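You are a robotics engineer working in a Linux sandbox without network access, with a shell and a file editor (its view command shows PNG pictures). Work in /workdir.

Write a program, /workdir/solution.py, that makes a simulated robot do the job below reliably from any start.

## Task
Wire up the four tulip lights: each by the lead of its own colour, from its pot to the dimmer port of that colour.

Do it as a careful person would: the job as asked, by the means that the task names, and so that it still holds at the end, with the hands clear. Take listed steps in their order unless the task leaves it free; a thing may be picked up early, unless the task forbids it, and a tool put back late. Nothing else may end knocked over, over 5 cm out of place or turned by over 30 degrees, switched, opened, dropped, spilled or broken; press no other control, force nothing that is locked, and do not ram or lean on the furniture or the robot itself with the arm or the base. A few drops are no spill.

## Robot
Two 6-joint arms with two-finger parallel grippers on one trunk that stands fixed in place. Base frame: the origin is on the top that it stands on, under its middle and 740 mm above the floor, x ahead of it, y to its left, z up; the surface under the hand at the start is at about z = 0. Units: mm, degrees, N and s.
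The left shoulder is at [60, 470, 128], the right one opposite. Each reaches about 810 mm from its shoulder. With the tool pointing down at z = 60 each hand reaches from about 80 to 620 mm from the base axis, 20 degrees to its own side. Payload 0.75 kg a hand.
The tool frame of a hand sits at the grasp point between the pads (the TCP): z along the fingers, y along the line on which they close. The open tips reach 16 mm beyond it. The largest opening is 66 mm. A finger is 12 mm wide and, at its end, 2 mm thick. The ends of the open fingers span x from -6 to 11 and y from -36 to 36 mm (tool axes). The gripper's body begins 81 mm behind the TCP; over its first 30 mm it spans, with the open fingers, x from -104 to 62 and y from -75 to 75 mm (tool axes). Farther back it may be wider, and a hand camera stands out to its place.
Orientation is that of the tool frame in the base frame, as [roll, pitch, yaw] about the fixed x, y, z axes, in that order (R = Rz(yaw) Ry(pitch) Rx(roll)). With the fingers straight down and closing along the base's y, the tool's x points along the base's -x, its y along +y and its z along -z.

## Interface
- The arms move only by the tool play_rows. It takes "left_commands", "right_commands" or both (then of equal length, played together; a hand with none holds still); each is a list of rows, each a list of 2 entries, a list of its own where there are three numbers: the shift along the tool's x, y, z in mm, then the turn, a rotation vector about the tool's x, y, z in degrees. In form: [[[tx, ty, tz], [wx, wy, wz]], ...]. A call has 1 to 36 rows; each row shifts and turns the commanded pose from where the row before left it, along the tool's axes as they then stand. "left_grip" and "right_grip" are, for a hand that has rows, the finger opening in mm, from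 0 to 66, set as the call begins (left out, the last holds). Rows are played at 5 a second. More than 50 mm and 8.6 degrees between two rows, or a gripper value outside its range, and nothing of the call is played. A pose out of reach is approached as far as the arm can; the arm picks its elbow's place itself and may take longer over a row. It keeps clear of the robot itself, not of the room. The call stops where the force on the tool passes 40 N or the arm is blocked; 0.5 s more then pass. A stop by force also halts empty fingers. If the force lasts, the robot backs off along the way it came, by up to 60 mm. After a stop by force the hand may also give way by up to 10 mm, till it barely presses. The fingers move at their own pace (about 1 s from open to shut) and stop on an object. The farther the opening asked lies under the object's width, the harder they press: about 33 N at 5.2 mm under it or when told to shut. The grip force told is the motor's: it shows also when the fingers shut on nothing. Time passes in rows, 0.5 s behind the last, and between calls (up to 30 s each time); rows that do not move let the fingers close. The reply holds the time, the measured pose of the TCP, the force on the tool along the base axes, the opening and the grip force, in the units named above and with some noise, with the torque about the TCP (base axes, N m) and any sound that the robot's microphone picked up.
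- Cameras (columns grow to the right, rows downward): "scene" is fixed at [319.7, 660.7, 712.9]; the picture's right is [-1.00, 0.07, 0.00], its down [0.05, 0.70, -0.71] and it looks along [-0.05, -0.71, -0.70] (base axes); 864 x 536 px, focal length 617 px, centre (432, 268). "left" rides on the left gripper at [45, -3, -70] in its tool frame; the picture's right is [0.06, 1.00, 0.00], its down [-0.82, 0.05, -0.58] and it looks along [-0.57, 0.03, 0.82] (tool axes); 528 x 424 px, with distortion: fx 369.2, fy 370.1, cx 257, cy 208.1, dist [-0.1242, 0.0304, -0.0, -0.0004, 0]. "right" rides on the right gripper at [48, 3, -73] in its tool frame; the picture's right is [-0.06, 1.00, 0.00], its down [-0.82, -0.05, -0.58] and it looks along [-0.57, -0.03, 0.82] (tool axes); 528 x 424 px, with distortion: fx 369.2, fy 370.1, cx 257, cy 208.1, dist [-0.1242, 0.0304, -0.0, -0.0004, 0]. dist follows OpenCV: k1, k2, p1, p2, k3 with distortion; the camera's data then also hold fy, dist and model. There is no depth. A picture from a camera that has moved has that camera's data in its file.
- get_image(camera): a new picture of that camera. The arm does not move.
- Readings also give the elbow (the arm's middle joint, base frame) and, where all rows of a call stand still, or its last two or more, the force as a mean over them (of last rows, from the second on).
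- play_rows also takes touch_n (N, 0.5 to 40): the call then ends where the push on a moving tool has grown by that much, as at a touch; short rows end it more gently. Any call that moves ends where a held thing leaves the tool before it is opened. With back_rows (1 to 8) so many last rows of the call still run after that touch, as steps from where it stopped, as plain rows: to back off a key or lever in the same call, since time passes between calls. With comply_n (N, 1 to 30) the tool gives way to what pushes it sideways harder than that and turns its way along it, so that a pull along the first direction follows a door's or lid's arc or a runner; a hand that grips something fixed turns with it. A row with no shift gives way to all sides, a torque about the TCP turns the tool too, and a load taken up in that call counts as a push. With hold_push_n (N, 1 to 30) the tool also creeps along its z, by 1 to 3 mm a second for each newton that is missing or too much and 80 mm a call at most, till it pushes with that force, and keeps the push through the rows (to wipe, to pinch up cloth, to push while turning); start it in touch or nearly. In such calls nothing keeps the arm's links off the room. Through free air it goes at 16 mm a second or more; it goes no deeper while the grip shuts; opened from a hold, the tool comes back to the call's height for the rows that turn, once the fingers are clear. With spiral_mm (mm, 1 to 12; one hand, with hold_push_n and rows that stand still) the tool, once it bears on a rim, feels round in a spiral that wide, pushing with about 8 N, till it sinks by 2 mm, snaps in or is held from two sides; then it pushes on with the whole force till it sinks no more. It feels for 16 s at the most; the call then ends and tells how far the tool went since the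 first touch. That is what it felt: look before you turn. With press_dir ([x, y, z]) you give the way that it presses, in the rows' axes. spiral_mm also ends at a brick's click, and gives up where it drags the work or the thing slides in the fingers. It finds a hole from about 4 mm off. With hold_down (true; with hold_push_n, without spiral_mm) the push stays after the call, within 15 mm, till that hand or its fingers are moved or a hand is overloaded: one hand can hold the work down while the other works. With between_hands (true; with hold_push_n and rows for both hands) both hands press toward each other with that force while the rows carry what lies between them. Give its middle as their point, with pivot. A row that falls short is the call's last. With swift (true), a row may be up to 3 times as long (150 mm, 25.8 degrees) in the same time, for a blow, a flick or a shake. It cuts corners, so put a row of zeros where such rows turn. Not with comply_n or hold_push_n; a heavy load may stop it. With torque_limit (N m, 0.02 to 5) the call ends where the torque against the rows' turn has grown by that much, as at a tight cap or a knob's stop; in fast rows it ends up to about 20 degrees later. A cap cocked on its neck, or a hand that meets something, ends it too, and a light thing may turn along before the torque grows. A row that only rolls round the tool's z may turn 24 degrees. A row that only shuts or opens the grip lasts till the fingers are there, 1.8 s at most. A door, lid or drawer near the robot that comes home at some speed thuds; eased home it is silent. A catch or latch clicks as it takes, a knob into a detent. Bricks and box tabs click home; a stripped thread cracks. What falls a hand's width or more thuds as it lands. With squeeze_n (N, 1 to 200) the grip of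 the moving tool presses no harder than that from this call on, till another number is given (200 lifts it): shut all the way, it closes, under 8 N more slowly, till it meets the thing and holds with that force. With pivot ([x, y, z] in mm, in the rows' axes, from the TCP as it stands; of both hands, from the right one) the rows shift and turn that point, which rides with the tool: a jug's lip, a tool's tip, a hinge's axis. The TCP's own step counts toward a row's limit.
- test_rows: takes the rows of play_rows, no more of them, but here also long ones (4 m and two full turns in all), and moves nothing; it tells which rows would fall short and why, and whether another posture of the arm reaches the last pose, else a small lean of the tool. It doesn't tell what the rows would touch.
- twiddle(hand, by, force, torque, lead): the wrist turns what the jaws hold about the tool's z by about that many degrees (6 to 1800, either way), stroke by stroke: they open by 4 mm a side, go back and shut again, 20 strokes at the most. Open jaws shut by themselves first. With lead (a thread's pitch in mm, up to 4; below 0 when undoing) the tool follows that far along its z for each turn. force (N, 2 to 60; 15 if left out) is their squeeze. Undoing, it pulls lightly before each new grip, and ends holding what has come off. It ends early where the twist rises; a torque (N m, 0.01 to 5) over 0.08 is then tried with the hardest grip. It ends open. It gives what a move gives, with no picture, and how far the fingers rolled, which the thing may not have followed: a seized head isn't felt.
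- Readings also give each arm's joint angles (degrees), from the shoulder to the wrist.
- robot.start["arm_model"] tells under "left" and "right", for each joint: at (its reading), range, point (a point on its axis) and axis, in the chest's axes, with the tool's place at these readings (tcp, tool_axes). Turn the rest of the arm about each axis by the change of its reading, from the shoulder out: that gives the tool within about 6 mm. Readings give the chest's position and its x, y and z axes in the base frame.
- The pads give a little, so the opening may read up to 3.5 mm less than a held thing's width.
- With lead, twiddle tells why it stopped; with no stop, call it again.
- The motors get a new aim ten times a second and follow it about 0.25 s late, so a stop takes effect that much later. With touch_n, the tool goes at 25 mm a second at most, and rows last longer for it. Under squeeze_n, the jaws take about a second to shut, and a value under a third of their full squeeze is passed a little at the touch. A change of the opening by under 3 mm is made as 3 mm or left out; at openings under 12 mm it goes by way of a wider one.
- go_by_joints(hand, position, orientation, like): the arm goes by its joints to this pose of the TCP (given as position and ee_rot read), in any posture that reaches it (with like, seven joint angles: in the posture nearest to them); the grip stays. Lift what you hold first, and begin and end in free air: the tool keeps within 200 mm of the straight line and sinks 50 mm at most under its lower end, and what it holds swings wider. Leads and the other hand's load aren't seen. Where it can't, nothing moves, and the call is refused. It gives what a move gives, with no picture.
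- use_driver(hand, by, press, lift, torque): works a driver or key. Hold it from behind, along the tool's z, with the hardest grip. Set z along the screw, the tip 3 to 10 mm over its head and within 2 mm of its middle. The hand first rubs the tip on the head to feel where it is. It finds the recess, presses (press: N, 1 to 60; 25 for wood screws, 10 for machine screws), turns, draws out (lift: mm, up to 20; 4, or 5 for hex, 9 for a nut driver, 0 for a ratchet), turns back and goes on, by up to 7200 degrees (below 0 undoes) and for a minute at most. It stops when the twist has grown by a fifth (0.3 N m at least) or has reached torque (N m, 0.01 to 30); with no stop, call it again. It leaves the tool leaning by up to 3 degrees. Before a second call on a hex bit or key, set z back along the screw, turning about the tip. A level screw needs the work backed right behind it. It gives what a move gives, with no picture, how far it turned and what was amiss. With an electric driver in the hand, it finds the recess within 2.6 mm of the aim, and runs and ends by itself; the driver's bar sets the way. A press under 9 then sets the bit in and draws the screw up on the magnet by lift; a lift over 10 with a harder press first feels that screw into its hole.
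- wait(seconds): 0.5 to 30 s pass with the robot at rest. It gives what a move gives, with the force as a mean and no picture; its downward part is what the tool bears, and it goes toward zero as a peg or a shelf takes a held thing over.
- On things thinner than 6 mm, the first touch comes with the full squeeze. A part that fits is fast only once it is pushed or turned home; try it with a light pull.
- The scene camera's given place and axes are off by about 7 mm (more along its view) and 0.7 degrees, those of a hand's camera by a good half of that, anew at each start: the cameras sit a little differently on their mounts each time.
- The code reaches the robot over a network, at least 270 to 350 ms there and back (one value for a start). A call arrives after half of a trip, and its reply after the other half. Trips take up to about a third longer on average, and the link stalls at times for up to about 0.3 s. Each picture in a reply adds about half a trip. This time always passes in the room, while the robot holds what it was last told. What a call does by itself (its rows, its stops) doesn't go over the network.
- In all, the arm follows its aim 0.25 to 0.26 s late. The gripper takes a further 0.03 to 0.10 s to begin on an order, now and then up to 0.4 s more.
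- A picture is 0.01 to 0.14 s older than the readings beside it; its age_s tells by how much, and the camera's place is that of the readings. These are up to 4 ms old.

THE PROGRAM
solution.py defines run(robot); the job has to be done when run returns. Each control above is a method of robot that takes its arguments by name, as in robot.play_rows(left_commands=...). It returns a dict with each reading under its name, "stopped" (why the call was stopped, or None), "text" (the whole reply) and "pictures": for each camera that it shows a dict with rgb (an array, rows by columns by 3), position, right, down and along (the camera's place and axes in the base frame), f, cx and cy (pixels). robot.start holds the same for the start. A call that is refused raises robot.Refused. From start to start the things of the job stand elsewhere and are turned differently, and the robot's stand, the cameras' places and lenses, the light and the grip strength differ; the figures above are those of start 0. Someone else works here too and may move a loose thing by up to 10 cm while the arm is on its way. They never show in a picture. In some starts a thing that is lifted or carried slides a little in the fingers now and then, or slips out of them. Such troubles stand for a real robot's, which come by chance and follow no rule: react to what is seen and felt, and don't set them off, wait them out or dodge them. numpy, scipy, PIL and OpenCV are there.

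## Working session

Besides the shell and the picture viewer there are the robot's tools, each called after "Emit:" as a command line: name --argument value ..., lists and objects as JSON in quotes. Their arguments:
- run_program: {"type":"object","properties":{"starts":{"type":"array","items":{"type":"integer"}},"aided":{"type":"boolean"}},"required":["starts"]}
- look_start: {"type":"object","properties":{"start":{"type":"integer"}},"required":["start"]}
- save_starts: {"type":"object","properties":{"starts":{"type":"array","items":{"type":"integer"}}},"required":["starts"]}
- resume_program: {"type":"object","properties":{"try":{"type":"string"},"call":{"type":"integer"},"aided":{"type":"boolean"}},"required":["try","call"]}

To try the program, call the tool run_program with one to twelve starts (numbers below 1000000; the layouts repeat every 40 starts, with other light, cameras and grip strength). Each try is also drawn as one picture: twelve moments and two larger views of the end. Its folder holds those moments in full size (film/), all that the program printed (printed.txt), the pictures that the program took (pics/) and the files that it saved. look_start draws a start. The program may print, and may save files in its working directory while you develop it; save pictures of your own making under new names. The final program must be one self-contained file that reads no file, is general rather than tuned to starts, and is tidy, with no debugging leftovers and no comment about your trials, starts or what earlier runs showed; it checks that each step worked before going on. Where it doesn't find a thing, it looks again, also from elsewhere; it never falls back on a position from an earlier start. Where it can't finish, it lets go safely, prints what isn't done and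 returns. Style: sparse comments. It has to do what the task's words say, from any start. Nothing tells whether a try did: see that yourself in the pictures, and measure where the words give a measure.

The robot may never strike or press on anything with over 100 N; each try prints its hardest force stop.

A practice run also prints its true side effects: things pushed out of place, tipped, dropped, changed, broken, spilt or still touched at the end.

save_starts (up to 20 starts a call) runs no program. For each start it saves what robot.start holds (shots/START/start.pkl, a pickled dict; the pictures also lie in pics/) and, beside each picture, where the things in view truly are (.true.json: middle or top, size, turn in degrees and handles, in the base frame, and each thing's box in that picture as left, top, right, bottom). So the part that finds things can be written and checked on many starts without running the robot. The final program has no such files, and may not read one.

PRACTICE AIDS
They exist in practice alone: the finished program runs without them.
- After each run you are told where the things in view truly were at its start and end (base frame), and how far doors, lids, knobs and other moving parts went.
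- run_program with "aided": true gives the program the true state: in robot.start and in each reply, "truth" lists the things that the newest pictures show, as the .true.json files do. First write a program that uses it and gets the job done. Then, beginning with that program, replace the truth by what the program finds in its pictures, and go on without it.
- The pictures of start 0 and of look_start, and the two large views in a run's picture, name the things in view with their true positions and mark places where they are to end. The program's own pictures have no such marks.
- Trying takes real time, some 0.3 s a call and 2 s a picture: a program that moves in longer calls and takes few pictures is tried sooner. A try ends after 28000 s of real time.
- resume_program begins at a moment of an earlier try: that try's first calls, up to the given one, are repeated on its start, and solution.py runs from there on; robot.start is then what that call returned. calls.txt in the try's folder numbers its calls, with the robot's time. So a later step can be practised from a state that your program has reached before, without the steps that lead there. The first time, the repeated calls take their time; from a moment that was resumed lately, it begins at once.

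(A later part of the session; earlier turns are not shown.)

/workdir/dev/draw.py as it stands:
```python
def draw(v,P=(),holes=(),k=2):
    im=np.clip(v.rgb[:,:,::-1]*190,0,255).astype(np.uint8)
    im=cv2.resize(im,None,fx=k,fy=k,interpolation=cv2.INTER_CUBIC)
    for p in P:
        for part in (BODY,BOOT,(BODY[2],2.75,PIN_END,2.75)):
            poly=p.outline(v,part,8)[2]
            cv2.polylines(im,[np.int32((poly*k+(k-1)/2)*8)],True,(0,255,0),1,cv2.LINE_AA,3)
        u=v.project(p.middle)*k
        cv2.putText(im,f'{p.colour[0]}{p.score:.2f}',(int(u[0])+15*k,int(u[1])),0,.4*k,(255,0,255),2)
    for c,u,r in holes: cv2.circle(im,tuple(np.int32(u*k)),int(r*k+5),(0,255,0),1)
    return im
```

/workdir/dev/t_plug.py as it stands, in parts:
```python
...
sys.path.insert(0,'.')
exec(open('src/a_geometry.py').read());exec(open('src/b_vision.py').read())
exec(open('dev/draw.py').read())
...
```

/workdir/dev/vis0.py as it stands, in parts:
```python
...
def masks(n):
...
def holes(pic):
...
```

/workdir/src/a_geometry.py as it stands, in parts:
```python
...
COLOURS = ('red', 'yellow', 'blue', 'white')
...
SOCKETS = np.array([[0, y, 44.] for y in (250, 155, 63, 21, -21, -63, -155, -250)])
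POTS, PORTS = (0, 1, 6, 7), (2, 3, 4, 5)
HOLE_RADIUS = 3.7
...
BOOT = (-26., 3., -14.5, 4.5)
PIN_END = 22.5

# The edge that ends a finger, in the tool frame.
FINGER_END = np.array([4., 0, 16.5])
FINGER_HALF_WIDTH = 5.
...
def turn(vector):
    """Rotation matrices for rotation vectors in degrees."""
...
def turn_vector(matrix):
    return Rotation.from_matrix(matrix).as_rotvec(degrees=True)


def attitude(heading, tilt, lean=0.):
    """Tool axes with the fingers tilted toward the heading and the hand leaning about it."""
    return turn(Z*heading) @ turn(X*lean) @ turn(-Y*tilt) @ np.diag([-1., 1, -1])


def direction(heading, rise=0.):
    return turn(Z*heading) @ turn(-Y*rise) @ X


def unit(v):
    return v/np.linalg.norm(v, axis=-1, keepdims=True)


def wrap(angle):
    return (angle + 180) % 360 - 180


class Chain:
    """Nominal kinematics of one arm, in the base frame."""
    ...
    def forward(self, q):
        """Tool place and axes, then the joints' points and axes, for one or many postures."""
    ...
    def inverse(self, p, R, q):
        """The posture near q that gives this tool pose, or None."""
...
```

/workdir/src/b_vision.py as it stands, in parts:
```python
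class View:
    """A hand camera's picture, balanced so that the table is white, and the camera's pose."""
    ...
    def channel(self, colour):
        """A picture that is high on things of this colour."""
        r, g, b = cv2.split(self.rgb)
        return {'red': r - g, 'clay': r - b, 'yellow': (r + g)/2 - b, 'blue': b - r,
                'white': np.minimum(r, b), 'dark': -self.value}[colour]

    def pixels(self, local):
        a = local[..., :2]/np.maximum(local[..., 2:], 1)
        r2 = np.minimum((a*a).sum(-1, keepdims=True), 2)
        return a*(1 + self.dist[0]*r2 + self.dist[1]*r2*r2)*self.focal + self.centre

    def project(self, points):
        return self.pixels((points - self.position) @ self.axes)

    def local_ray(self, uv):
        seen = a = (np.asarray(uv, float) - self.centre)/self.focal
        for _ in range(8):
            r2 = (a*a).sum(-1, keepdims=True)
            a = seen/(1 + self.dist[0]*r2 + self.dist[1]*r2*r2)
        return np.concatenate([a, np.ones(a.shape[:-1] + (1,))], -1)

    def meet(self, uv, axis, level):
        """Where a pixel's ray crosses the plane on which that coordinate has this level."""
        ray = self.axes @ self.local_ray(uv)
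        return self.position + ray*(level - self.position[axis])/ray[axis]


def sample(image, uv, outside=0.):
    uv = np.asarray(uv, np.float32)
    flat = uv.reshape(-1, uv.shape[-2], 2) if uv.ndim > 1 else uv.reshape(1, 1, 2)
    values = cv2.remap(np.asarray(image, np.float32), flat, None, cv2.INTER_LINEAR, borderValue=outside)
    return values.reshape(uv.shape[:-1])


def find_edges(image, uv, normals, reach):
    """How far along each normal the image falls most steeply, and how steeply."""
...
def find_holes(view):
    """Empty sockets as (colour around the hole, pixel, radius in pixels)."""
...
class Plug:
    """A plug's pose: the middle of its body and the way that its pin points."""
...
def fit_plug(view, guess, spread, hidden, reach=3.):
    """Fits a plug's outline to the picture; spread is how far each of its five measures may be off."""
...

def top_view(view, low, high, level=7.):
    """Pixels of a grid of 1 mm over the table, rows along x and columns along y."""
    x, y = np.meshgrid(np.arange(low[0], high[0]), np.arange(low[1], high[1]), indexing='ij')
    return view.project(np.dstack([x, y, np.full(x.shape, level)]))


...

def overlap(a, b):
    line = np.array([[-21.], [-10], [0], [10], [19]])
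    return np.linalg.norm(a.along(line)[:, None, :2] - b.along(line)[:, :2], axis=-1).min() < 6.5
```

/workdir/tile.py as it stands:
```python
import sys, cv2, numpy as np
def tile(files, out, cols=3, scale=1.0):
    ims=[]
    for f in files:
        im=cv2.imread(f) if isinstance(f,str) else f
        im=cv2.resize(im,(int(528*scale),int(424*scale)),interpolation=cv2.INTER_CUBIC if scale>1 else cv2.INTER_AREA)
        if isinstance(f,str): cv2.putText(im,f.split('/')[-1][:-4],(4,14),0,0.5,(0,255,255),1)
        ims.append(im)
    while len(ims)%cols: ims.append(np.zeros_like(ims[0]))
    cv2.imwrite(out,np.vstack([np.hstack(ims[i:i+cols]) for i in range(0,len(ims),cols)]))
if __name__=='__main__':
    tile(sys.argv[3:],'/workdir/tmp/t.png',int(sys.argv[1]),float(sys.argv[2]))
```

View /workdir/tmp/t.png

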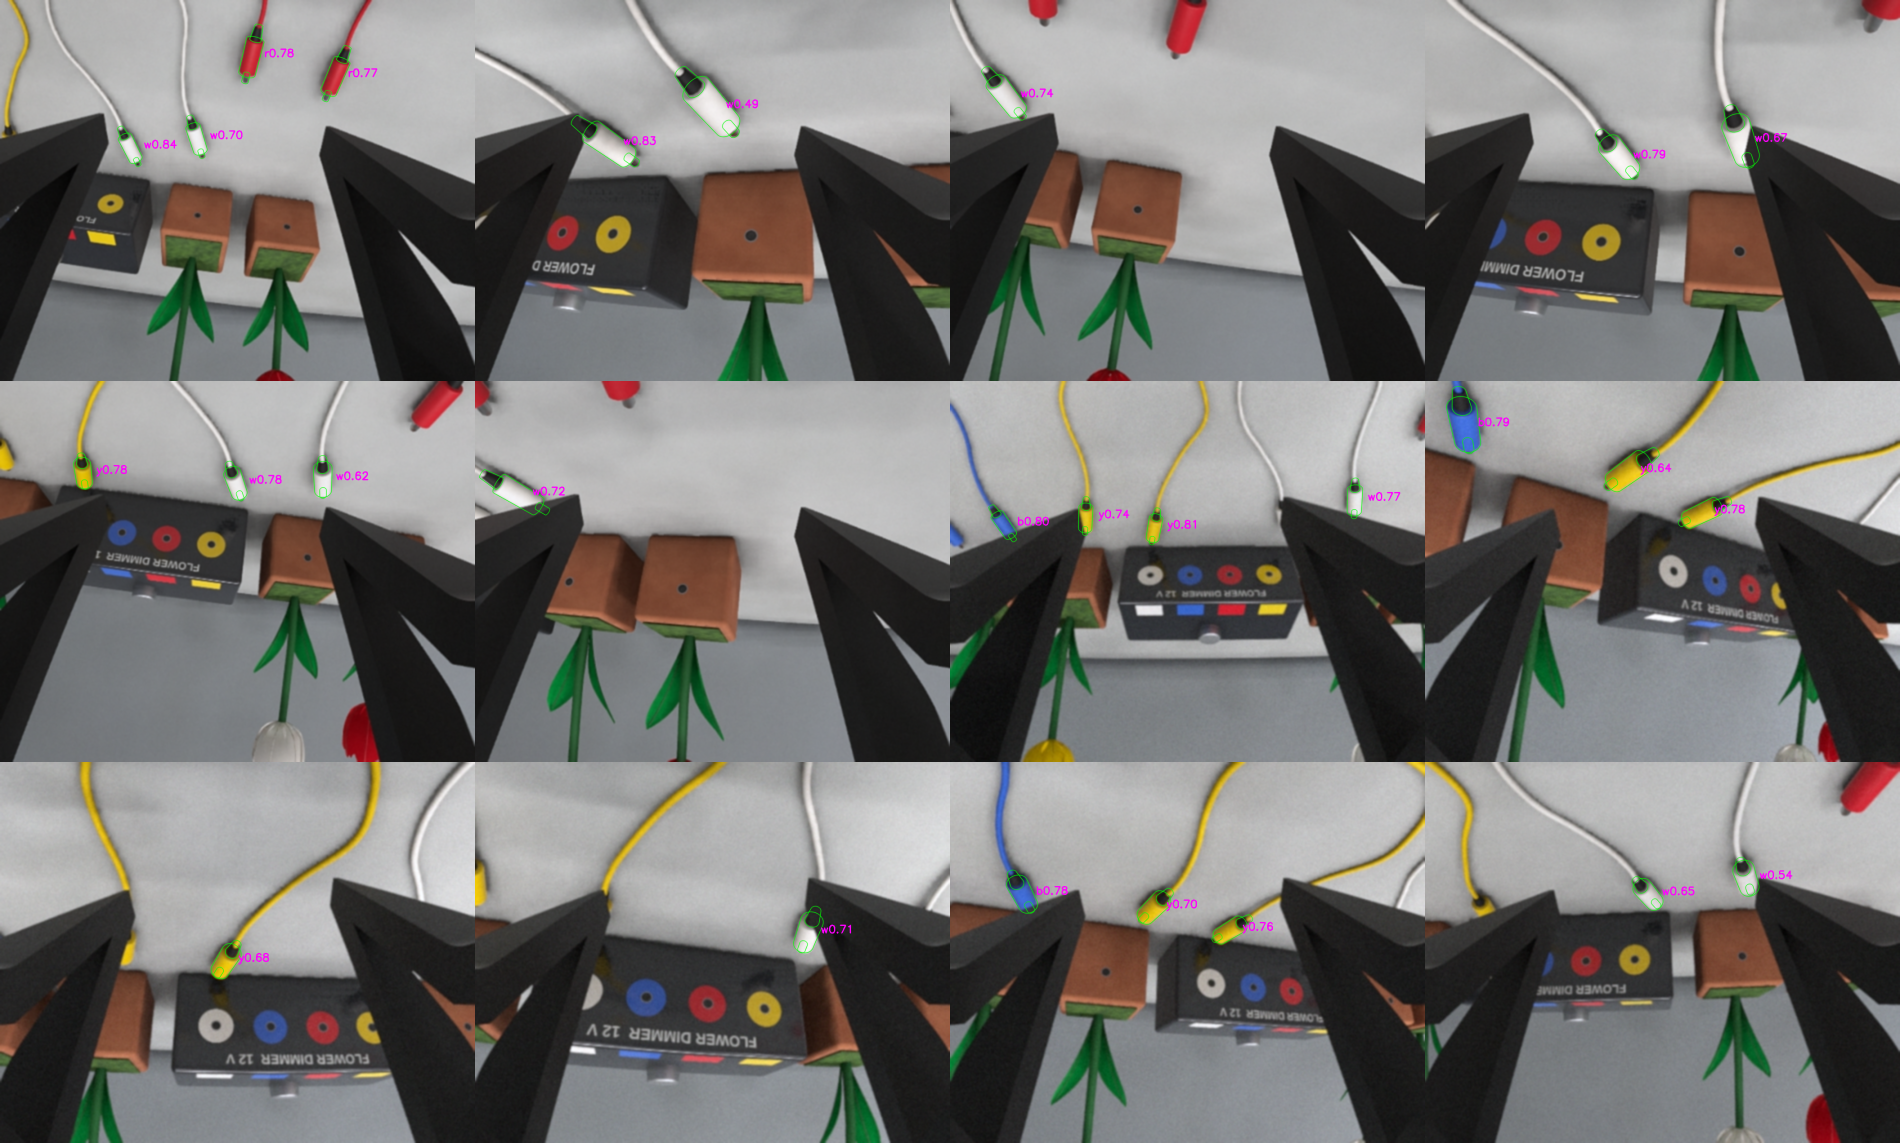

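```bash
cd /workdir; python3 - <<'E'
s=open('src/b_vision.py').read()
i=s.index('def top_view(');j=s.index('def overlap(')
s=s[:i]+'''def strip(view, boots, along, across):
    """Pixels of strips fixed to a lying plug, for each place of its boot and each tenth degree of heading."""
    a, b = np.meshgrid(np.arange(along[0], along[1] + .1, 2.) - BOOT_MIDDLE, across)
    points = np.c_[a.ravel(), b.ravel(), 0*a.ravel()] @ np.swapaxes(turn(HEADINGS[:, None]*Z), 1, 2)
    return view.project(boots[:, None, None] + points)


def find_boots(view, dark):
    """Small dark spots on the table."""
    reach = 1.7*view.position[2]
    xs = np.arange(max(view.position[0] - reach, -460), min(view.position[0] + reach + 60, 10))
    x, y = np.meshgrid(xs, view.position[1] + np.arange(-reach, reach), indexing='ij')
    if len(xs) < 20:
        return np.zeros((0, 3))
    table = np.dstack([x, y, np.full(x.shape, 7.)])
    seen = sample(dark, view.project(table))
    spot = cv2.GaussianBlur(seen, (0, 0), 2.2) - cv2.GaussianBlur(seen, (0, 0), 8)
    peaks = (spot > .22) & (spot >= cv2.dilate(spot, np.ones((7, 7))))
    return table[peaks][np.argsort(-spot[peaks])[:60]]


def find_plugs(view, hidden):
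    """The plugs that lie on the table in this view."""
    boots = find_boots(view, view.masks['dark'] & ~hidden)
    if not len(boots):
        return []
    boots = (boots[:, None] + [[0, 0, 0], [2, 0, 0], [-2, 0, 0], [0, 2, 0], [0, -2, 0]]).reshape(-1, 3)
    body = strip(view, boots, (-11, 11), (-5, -2, 2, 5))
    flanks = strip(view, boots, (-9, 9), (-11, 11))
    dark = view.masks['dark'] & ~hidden
    boot = (sample(dark, strip(view, boots, (-24, -17), (-2, 0, 2))).mean(-1)
            - sample(dark, strip(view, boots, (-26, -18), (-9, 9))).mean(-1))
    fits = []
    for colour in COLOURS:
        filled = sample(view.masks[colour] & ~hidden, body).mean(-1)
        if colour == 'white':
            bright = view.channel(colour)
            lift = np.median(sample(bright, body), -1) - np.median(sample(bright, flanks), -1)
            filled = filled**2*np.clip(.45 + 2.5*lift, 0, 1)
        else:
            filled -= .7*sample(view.masks[colour], flanks).mean(-1)
        score = np.maximum(filled, 0)*boot
        for _ in range(10 if colour == 'white' else 4):
            i, k = np.unravel_index(score.argmax(), score.shape)
            if score[i, k] < .2:
                break
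            score[np.ix_(np.linalg.norm(boots - boots[i], axis=1) < 6, np.abs(wrap(HEADINGS - HEADINGS[k])) < 45)] = 0
            guess = Plug(colour, boots[i] - BOOT_MIDDLE*direction(HEADINGS[k]), HEADINGS[k])
            fits.append(fit_plug(view, guess, (5, 5, .6, 12, 2), hidden))
    plugs = []
    for plug in sorted(fits, key=lambda p: -p.score - .2*(p.colour != 'white')):
        if plug.score > .4 and not any(overlap(plug, other) for other in plugs):
            plugs.append(plug)
    return plugs


'''+s[j:]+'''
def find_finger_end(view, brightest, gap, to_camera):
    """The middle between the fingers' ends in the camera's frame, or None."""
    back = np.linspace(3, 30, 12)
    edge = np.r_[np.c_[np.linspace(-3.5, 3.5, 8), np.zeros(8)], np.c_[-FINGER_HALF_WIDTH - .165*back, -back]]
    outward = np.r_[np.tile([0, 1.], (8, 1)), np.tile([-1., 0], (12, 1))]
    points = np.vstack([np.insert(edge, 1, y, axis=1) for y in (-gap/2, gap/2)]) @ to_camera
    outward = np.tile(np.insert(outward, 1, 0, axis=1), (2, 1)) @ to_camera
    corners = np.array([[FINGER_HALF_WIDTH, y, 0] for y in (-gap/2, gap/2)]) @ to_camera
    labels, _ = ndimage.label(ndimage.binary_opening(brightest < .5, iterations=2))
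    tips = []
    for half in np.array_split(np.arange(labels.shape[1]), 2):
        low = labels[-60:, half]
        if not low.any():
            return None
        v, u = np.nonzero(labels[:, half] == np.bincount(low[low > 0]).argmax())
        inner = np.abs(half[u] - view.centre[0]) < .8*view.centre[0]
        tips.append([half[u[inner][v[inner] == v[inner].min()]].mean(), v[inner].min()])
    end = least_squares(lambda e: (view.pixels(corners + e) - tips).ravel(), [0, -15, 100.]).x
    for reach in (6, 3, 2):
        uv = view.pixels(points + end)
        along = view.pixels(points + end + np.cross(outward, to_camera[1])) - uv
        normals = unit(along @ [[0, 1.], [-1, 0]])
        normals *= np.sign(((view.pixels(points + end + outward) - uv)*normals).sum(1))[:, None]
        offset, strength = find_edges(-brightest, uv, normals, reach)
        edges = uv + normals*offset[:, None]
        fit = least_squares(lambda e: ((view.pixels(points + e) - edges)*normals).sum(1)*(strength > .08),
                            end, loss='soft_l1', f_scale=.5)
        end = fit.x
    return end if np.mean((np.abs(fit.fun) < 1) & (strength > .08)) > .7 else None

'''
open('src/b_vision.py','w').write(s)
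s=open('src/a_geometry.py').read()
s=s.replace("PIN_END = 22.5\n","BOOT_MIDDLE = -20.5\nPIN_END = 22.5\nHEADINGS = np.arange(0., 360, 10)\n")
open('src/a_geometry.py','w').write(s)
E
cat > src/c_arm.py <<'E'

class Stopped(Exception):
    """A move could not be planned, or was cut short."""


class Arm:
    """One arm: its calibration against the row, and moves that allow for its joints' friction."""
    # Expected size of: six joint offsets, the camera's shift and turn on its mount, the row's place.
    SPREAD = np.array([.5, .4, .4, 3, 2, 3, 3, 3, 7, .35, .35, .35, 200, 200, 3])
    # Points that bound the hand, in the tool frame.
    HULL = np.array([[x, s*y, z] for s in (-1, 1) for x, y, z in (
        (-12, 30, -30), (22, 30, -30), (-18, 45, -60), (35, 45, -60), (-30, 75, -81), (35, 75, -81),
        (66, 15, -70), (-104, 22, -81), (-104, 22, -135))], float)

    def __init__(self, robot, side):
        self.robot, self.side = robot, side
        self.sign = 1 if side == 'left' else -1
        self.chain = Chain(robot.start['arm_model'][side], np.array(robot.start['chest position']))
        position, axes = self.camera_reading(robot.start['pictures'][side])
        self.mount = self.chain.tool.T @ (position - self.chain.tcp), self.chain.tool.T @ axes
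        self.errors = np.zeros(15)
        self.expected = np.zeros(15)
        self.sightings = []
        self.finger_end = None
        self.fingers = None
        self.q = self.chain.at.copy()
        self.command = self.chain.tcp, self.chain.tool
        self.rising = np.ones(6, bool)
        self.lag = np.array([[-.25, -1.2, -.6, -.2, -.4, -.3], [.2, .55, .55, .4, .25, .15]])
        self.gap = robot.start[side + '_finger_gap']
        self.reply = robot.start

    @staticmethod
    def camera_reading(picture):
        axes = np.array([picture['right'], picture['down'], picture['along']]).T
        return np.array(picture['position']), Rotation.from_matrix(axes).as_matrix()

    @property
    def origin(self):
        return self.errors[12:]

    def mounted(self, errors):
        return self.mount[0] + self.mount[1] @ errors[6:9], self.mount[1] @ turn(errors[9:12])

    def camera(self, q, errors):
        p, R, _, _ = self.chain.forward(q + errors[:6])
        place, axes = self.mounted(errors)
        return p + R @ place - errors[12:], R @ axes

    @property
    def tip(self):
        """The middle between the fingers' ends, in the tool frame."""
        if self.finger_end is None:
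            return FINGER_END
        place, axes = self.mounted(self.errors)
        return place + axes @ self.finger_end

    def pose(self, q=None):
        """Where the fingers' ends truly are, and the tool's axes."""
        p, R, _, _ = self.chain.forward((self.q if q is None else q) + self.errors[:6])
        return p + R @ self.tip - self.origin, R

    def look(self):
        picture = self.robot.get_image(camera=self.side)['pictures'][self.side]
        position, axes = self.camera_reading(picture)
        R = axes @ self.mount[1].T
        q = self.chain.inverse(position - R @ self.mount[0], R, self.q)
        self.q = self.q if q is None else q
        view = View(picture)
        view.q = self.q
        return self.locate(view)

    def locate(self, view):
        view.position, view.axes = self.camera(view.q, self.errors)
        return view

    def calibrate(self, view, matches):
        """Refits the arm's errors, with these (socket, pixel) pairs added to the earlier ones."""
        self.sightings += [(view.q, k, view.local_ray(uv)[:2]) for k, uv in matches]
        q, k, seen = map(np.array, zip(*self.sightings))

        def misses(x):
            errors = self.expected + x*self.SPREAD
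            position, axes = self.camera(q, errors)
            local = np.einsum('nji,nj->ni', axes, SOCKETS[k] - position)
            miss = ((local[:, :2]/local[:, 2:] - seen)*view.focal/.5).ravel()
            miss = miss/(1 + (miss/4)**2)**.25
            if self.finger_end is None:
                return np.r_[miss, x]
            place, axes = self.mounted(errors)
            return np.r_[miss, x, (place + axes @ self.finger_end - FINGER_END)/1.5]

        fit = least_squares(misses, (self.errors - self.expected)/self.SPREAD, max_nfev=40)
        self.errors = self.expected + fit.x*self.SPREAD
        self.locate(view)

    def measure_fingers(self, views):
        brightest = np.max([view.value for view in views], 0)
        self.fingers = ndimage.binary_dilation(brightest < .5, iterations=3)
        end = find_finger_end(views[0], brightest, self.gap, self.mount[1])
        if end is not None and np.linalg.norm(self.mount[0] + self.mount[1] @ end - FINGER_END) < 30:
            self.finger_end = end
        return self.finger_end is not None

    def posture(self, p, R, near=None):
        """Joint readings that put the fingers' ends at this pose, or None."""
        tcp = p + self.origin - R @ self.tip
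        wrist = tcp - 200*R[:, 2] - self.chain.points[1]
        if np.linalg.norm(wrist) > 594:
            return None
        if near is None:
            bearing = np.degrees(np.arctan2(-self.sign*wrist[1], wrist[0]))
            heading = np.degrees(np.arctan2(-R[0, 1], R[1, 1]))
            near = np.array([bearing, 10, 95, 0, 65, np.clip(wrap(bearing + self.sign*heading), -170, 170)])
        q = self.chain.inverse(tcp, R, near + self.errors[:6])
        return None if q is None or not self.allowed(q) else q - self.errors[:6]

    def allowed(self, q):
        """Within the joints' ranges, off the wrist's singularity, the elbow off the side wall."""
        elbow = self.chain.forward(q)[2][2]
        within = (q > self.chain.range[:, 0] + 6).all() and (q < self.chain.range[:, 1] - 6).all()
        return within and q[4] > 11 and elbow[1] > min(-488, self.origin[1] - 510)

    def line(self, q, p, R, step):
        """Postures along a straight line from posture q, or by the joints where a line won't do."""
        here, axes = self.pose(q)
        w = turn_vector(axes.T @ R)
        count = int(max(np.linalg.norm(p - here)/step, np.linalg.norm(w)/(step/4 + 1))) + 1
        path = [q]
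        for t in np.arange(1, count + 1)/count:
            path.append(self.posture(here + (p - here)*t, axes @ turn(w*t), path[-1]))
            if path[-1] is None or np.abs(path[-1] - path[-2]).max() > 20:
                goal = self.posture(p, R)
                if goal is None:
                    raise Stopped('out of reach')
                count = max(count, int(np.abs(goal - q).max()/6) + 1)
                return [q + (goal - q)*t for t in np.arange(1, count + 1)/count]
        return path[1:]

    def move(self, *poses, step=25., learn=True, **options):
        """Through these poses of the fingers' ends; returns by how much the last was missed."""
        path = [self.q]
        for p, R in poses:
            path += self.line(path[-1], np.asarray(p, float), R, step)
        anchor, commands = self.q, []
        for q in path[1:]:
            moving = np.abs(q - anchor) > .04
            self.rising = np.where(moving, q > anchor, self.rising)
            anchor = np.where(moving, q, anchor)
            commands.append(q + np.where(self.rising, self.lag[1], self.lag[0]))
        self.play([self.chain.forward(q)[:2] for q in commands], **options)
        if learn:
            lag = np.where(self.rising, self.lag[1], self.lag[0])
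            self.lag[self.rising*1, range(6)] += np.clip(commands[-1] - self.q - lag, -1, 1)
        return self.pose()[0] - poses[-1][0]

    def settle(self, p, R, within, tries=4):
        miss = self.pose()[0] - p
        for _ in range(tries):
            if np.linalg.norm(miss) < within:
                break
            miss = self.move((p, R))
        return miss

    def play(self, commands, grip=None, **options):
        rows = []
        for p, R in commands:
            here, axes = self.command
            w = turn_vector(axes.T @ R)
            count = int(max(np.linalg.norm(p - here)/45, np.linalg.norm(w)/8)) + 1
            rows += [[((p - here) @ axes @ turn(w*i/count)/count).tolist(), (w/count).tolist()] for i in range(count)]
            self.command = p, R
        if grip is not None:
            options[self.side + '_grip'] = grip
        for first in range(0, len(rows), 36):
            self.read(self.robot.play_rows(**{self.side + '_commands': rows[first:first + 36]}, **options))
            if self.reply['stopped']:
                self.command = self.chain.forward(self.q)[:2]
                raise Stopped(self.reply['stopped'])

    def read(self, reply):
        self.reply = reply
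        self.gap = reply[self.side + '_finger_gap']
        joints = np.array(reply[self.side + '_joint angles'])[Chain.JOINTS]
        R = Rotation.from_euler('xyz', reply[self.side + '_ee_rot'], degrees=True).as_matrix()
        q = self.chain.inverse(np.array(reply[self.side + '_position']), R, joints)
        self.q = joints if q is None or np.abs(q - joints).max() > .6 else q

    def grip(self, opening, **options):
        self.play([self.command]*2, grip=opening, **options)

E
cat > src/d_row.py <<'E'

def match_row(arm, view, holes):
    """Tells which sockets these holes are when the row's place is unknown; returns its place and the pairs."""
    if len(holes) < 3:
        return None
    places = np.array([view.meet(uv, 2, SOCKETS[0, 2]) for _, uv, _ in holes])
    in_pot = np.array([colour == 'clay' for colour, _, _ in holes])
    unlike = in_pot[:, None] != np.isin(range(8), POTS)
    found = {}
    for i, j in zip(*np.triu_indices(len(holes), 1)):
        for a in np.flatnonzero(~unlike[i]):
            for b in np.flatnonzero(~unlike[j]):
                if a == b:
                    continue
                way = (places[i] - places[j])/(SOCKETS[a, 1] - SOCKETS[b, 1])
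                if not .85 < np.linalg.norm(way) < 1.18 or unit(way)[1] < .95:
                    continue
                middle = places[i] - way*SOCKETS[a, 1]
                away = np.linalg.norm(places[:, None] - middle - way*SOCKETS[:, 1:2], axis=-1) + 99*unlike
                pairs = tuple((n, away[n].argmin()) for n in np.flatnonzero(away.min(1) < 6))
                found[pairs] = middle*[1, 1, 0]
    ranked = sorted(found, key=len, reverse=True)
    if not ranked or len(ranked[0]) < 3 or any(len(r) == len(ranked[0]) for r in ranked[1:]):
        return None
    return found[ranked[0]] + arm.origin, [(k, holes[n][1]) for n, k in ranked[0]]


def match_holes(view, holes, within):
    """Pairs holes with the sockets that are expected within so many mm of them."""
    scale = view.focal[0]/np.maximum((SOCKETS - view.position) @ view.axes[:, 2], 1)
    expected = view.project(SOCKETS)
    pairs = {}
    for colour, uv, radius in holes:
        away = np.linalg.norm(expected - uv, axis=1)/scale
        k = int(away.argmin())
        if away[k] < within and (colour == 'clay') == (k in POTS) and .55 < radius/scale[k]/HOLE_RADIUS < 1.35:
            pairs[k] = colour, uv
    return pairs

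E
cat > dev/exp1.py <<'E'

import pickle
np.set_printoptions(precision=2, suppress=True, linewidth=200)
exec(open('/workdir/dev/draw.py').read())
def run(robot):
    L, Rr = Arm(robot, 'left'), Arm(robot, 'right')
    V = []
    def keep(tag, arm, v, P=(), H=()):
        cv2.imwrite(f'v{len(V):02d}_{tag}.png', draw(v, P, H)); V.append((tag, arm.side, v, P, arm.gap, arm.pose()))
    down = attitude(0, 0)
    for a in (Rr, L):
        p, R = a.pose()
        a.move((p*[1, 1, 0] + [0, 0, 335], R), ([330, a.sign*400, 335], down))
    for arm, colour, ks in ((L, 'red', (0, 3)),):
        s = arm.sign
        arm.move(([220, s*100, 300], down), ([215, -20, 200], attitude(0, 5)))
        v = arm.look(); H = find_holes(v); views = [v]
        o, m = match_row(arm, v, H)
        print(o, [k for k, _ in m])
        arm.errors[12:] = arm.expected[12:] = o
        arm.calibrate(v, m); keep('first', arm, v, (), H)
        for p, hd, t in (([-190, s*70, 130], -s*5, 15), ([-110, s*30, 60], 0, 30), ([-150, s*200, 120], -s*15, 10), ([-110, s*200, 50], 0, 30), ([-120, s*110, 110], s*10, 20)):
            print('miss', arm.move((p, attitude(hd, t))))
            v = arm.look(); H = find_holes(v); views.append(v)
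            m = match_holes(v, H, 18)
            print({k: v.project(SOCKETS[k]) - uv for k, (_, uv) in m.items()})
            arm.calibrate(v, [(k, uv) for k, (_, uv) in m.items()]); keep('cal', arm, v, (), H)
            print(arm.errors)
        print('fingers', arm.measure_fingers(views), arm.finger_end, arm.tip)
        arm.calibrate(v, []); print(arm.errors, arm.tip)
        for k in ks:
            arm.move(([-170, s*150, 180], attitude(0, 0)), grip=66)
            v = arm.look(); P = find_plugs(v, arm.fingers); keep('survey', arm, v, P)
            for w in views: P += find_plugs(arm.locate(w), arm.fingers) if k == ks[0] else []
            P = [p for p in P if p.colour == colour and p.middle[0] < -10]
            plug = max(P, key=lambda p: p.middle[1])
            print('plug', plug.middle + arm.origin, plug.heading)
            for n in range(2):
                R = attitude(plug.heading, 30)
                arm.move((plug.along(-25) + 40*Z, R))
                v = arm.look(); P = find_plugs(v, arm.fingers); keep('hover', arm, v, P)
                plug = min(P, key=lambda p: np.linalg.norm(p.middle - plug.middle))
                print('plug', plug.middle + arm.origin, plug.heading, plug.rise, plug.score)
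            R = attitude(plug.heading, 30)
            g = (plug.middle + direction(plug.heading)*0)*[1, 1, 0] + 3.5*Z
            print('miss', arm.move((g + 16*Z, R), grip=26, step=10), arm.settle(g + 16*Z, R, .7))
            v = arm.look(); keep('pre', arm, v, [plug])
            print('miss', arm.move((g, R), step=4), arm.reply['left_ft_force'], arm.settle(g, R, .7, 2), arm.reply['left_ft_force'])
            v = arm.look(); keep('down', arm, v, [plug])
            arm.grip(0); print(arm.reply['text'])
            v = arm.look(); keep('shut', arm, v, [plug])
            p0, R0 = arm.pose()
            held = (plug.middle - p0) @ R0
            arm.move((g + 50*Z, R), step=10)
            R = attitude(0, 30)
            at = lambda d: SOCKETS[k] - X*(PIN_END + d) - R @ held*[1, 0, 1]
            arm.move((at(45) + 10*Z, R), step=15)
            nohide = np.zeros(v.value.shape, bool)
            for d in (25, 12, 4):
                print('d', d, 'miss', arm.move((at(d), R), step=5), arm.settle(at(d), R, .5), arm.gap)
                v = arm.look(); H = find_holes(v)
                p0, R0 = arm.pose()
                hp = fit_plug(v, Plug(colour, p0 + R0 @ (held*[1, 0, 1]), np.degrees(np.arctan2(-R0[0, 1], R0[1, 1]))), (3, 1, 2, 1, 6), nohide)
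                keep('app', arm, v, [hp], H)
                print(' held', (hp.middle - p0) @ R0, held, hp.heading, hp.rise, hp.score, 'tip', hp.along(PIN_END) - SOCKETS[k], {j: v.project(SOCKETS[j]) - uv for j, (_, uv) in match_holes(v, H, 8).items()})
            robot.get_image(camera='scene')
            r = robot.play_rows(left_commands=[[[0, 0, 0], [0, 0, 0]]]*10, hold_push_n=20, spiral_mm=4, press_dir=(R0.T @ X).tolist())
            print(r['text']); arm.read(r); arm.command = arm.chain.forward(arm.q)[:2]
            print('moved', arm.pose()[0] - p0)
            v = arm.look(); p0, R0 = arm.pose()
            hp = fit_plug(v, Plug(colour, p0 + R0 @ (held*[1, 0, 1]), 0), (3, 1, 2, 1, 6), nohide); keep('in', arm, v, [hp])
            print(' held', (hp.middle - p0) @ R0, hp.heading, hp.rise, hp.score, 'tip', hp.along(PIN_END) - SOCKETS[k])
            arm.grip(28); print(arm.reply['text'])
            v = arm.look(); keep('open', arm, v, [Plug(colour, SOCKETS[k] - X*14.5, 0)])
            p0, R0 = arm.pose()
            arm.move((p0 + [-15, 0, 30], R0), step=10)
            v = arm.look(); keep('back', arm, v, [Plug(colour, SOCKETS[k] - X*14.5, 0)])
            robot.get_image(camera='scene')
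            pickle.dump([(t, h, {k: getattr(v, k) for k in ('position', 'axes', 'q')}, g, ps) for t, h, v, P, g, ps in V], open('views.pkl', 'wb'))
E
cat src/a_geometry.py src/b_vision.py src/c_arm.py src/d_row.py dev/exp1.py > solution.py; python3 dev/t_plug.py | head -8; python3 -c "import solution"
```

```text
left | 0.5 | r[-0.3  4.2 -0.2] 1.0 r-0.4 s0.77 | r[-0.1  5.  -0.3] 0.2 r-0.4 s0.74 | w[-0.3  4.8 -0.2] -2.2 r-1.1 s0.83 | w[-0.2  4.6 -0.2] -1.9 r-1.0 s0.71
left | 0.4
left | 0.2 | w[-0.4  5.1 -0.3] -2.5 r-1.4 s0.70
left | 0.3 | w[ 0.1  5.3 -0.4] -4.3 r-3.4 s0.73 | w[ 2.3  5.2 -0.2] 1.1 r-0.7 s0.67
left | 0.4 | y[-3.6  5.5 -0.4] -0.4 r-0.3 s0.77 | w[-1.3  5.1 -0.3] -1.3 r-0.9 s0.77 | w[-1.2  4.6 -0.3] 0.1 r-0.9 s0.69
left | 0.2 | w[ 2.5  5.6 -0.3] -3.3 r-0.5 s0.74
left | 0.4 | y[-2.3  5.1 -0.3] -1.6 r0.2 s0.88 | r[ 1.3  4.8 -0.3] 0.7 r-1.8 s0.75 | r[ 0.7  3.8 -0.3] 2.1 r-2.0 s0.71 | w[-0.3  5.1 -0.2] -3.0 r-1.3 s0.74 | w[-0.2  4.4 -0.3] -2.0 r-1.3 s0.69
left | 0.4 | y[-2.8  5.  -0.3] -0.1 r-0.9 s0.78 | y[-1.8  4.7 -0.3] -1.1 r0.0 s0.74 | w[ 2.7  3.9 -0.2] -0.2 r-0.1 s0.69 | w[ 1.3  4.5 -0.3] -0.7 r-2.4 s0.64
```

Emit:
run_program --starts '[1]'

```text
start 1: the program crashed; ended at 0 s after 0 calls; force stops 0; side effects: none; picture: runs/006_start1/film.png
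truly, at the start (base frame, mm): red lead middle [196.0, 272.0, 3.0]; red plug middle [308.0, 297.0, 7.0], turned -95.0 degrees; red plug middle [301.0, 225.0, 7.0], turned -95.0 degrees; white lead middle [249.0, 95.0, 3.0]; white plug middle [362.0, 115.0, 7.0], turned -98.0 degrees; white plug middle [351.0, 44.0, 7.0], turned -98.0 degrees; yellow lead middle [227.0, -104.0, 3.0]; yellow plug middle [320.0, -38.0, 7.0], turned -73.0 degrees; yellow plug middle [341.0, -107.0, 7.0], turned -73.0 degrees; blue lead middle [205.0, -231.0, 3.0]; blue plug middle [309.0, -184.0, 7.0], turned -84.0 degrees; blue plug middle [317.0, -255.0, 7.0], turned -84.0 degrees
truly, at the end (base frame, mm): red lead middle [196.0, 272.0, 3.0]; red plug middle [308.0, 297.0, 7.0], turned -95.0 degrees; red plug middle [301.0, 225.0, 7.0], turned -95.0 degrees; white lead middle [249.0, 95.0, 3.0]; white plug middle [362.0, 115.0, 7.0], turned -98.0 degrees; white plug middle [351.0, 44.0, 7.0], turned -98.0 degrees; yellow lead middle [227.0, -104.0, 3.0]; yellow plug middle [320.0, -38.0, 7.0], turned -73.0 degrees; yellow plug middle [341.0, -107.0, 7.0], turned -73.0 degrees; blue lead middle [205.0, -231.0, 3.0]; blue plug middle [309.0, -184.0, 7.0], turned -84.0 degrees; blue plug middle [317.0, -255.0, 7.0], turned -84.0 degrees
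Traceback (most recent call last):
  File "solution.py", line 623, in run
    a.move((p*[1, 1, 0] + [0, 0, 335], R), ([330, a.sign*400, 335], down))
    ~~~~~~^^^^^^^^^^^^^^^^^^^^^^^^^^^^^^^^^^^^^^^^^^^^^^^^^^^^^^^^^^^^^^^^
  File "solution.py", line 524, in move
    path += self.line(path[-1], np.asarray(p, float), R, step)
            ~~~~~~~~~^^^^^^^^^^^^^^^^^^^^^^^^^^^^^^^^^^^^^^^^^
  File "solution.py", line 515, in line
    raise Stopped('out of reach')
<run_path>.Stopped: out of reach
```

```bash
cd /workdir; ls; ls src dev runs tmp | head -100; wc -l src/*.py dev/exp1.py
```

```text
dev
mont.py
pics
runs
shots
solution.py
src
start0
tile.py
tmp
dev:
__pycache__
ba1.py
det1.py
draw.py
exp1.py
geo.py
geo2.py
geo3.py
id1.py
kin.py
reach.py
rows.py
t_plug.py
vis0.py

runs:
002_start1
004_start0
005_start0
005_start3
005_start30
006_start1

src:
a_geometry.py
b_vision.py
c_arm.py
d_row.py

tmp:
V30.pkl
m0.jpg
m1.jpg
m2.jpg
m3.jpg
m4.jpg
obs0.pkl
obs3.pkl
obs30.pkl
rows.pkl
t.png
u.png
   98 src/a_geometry.py
  282 src/b_vision.py
  191 src/c_arm.py
   39 src/d_row.py
   79 dev/exp1.py
  689 total
```

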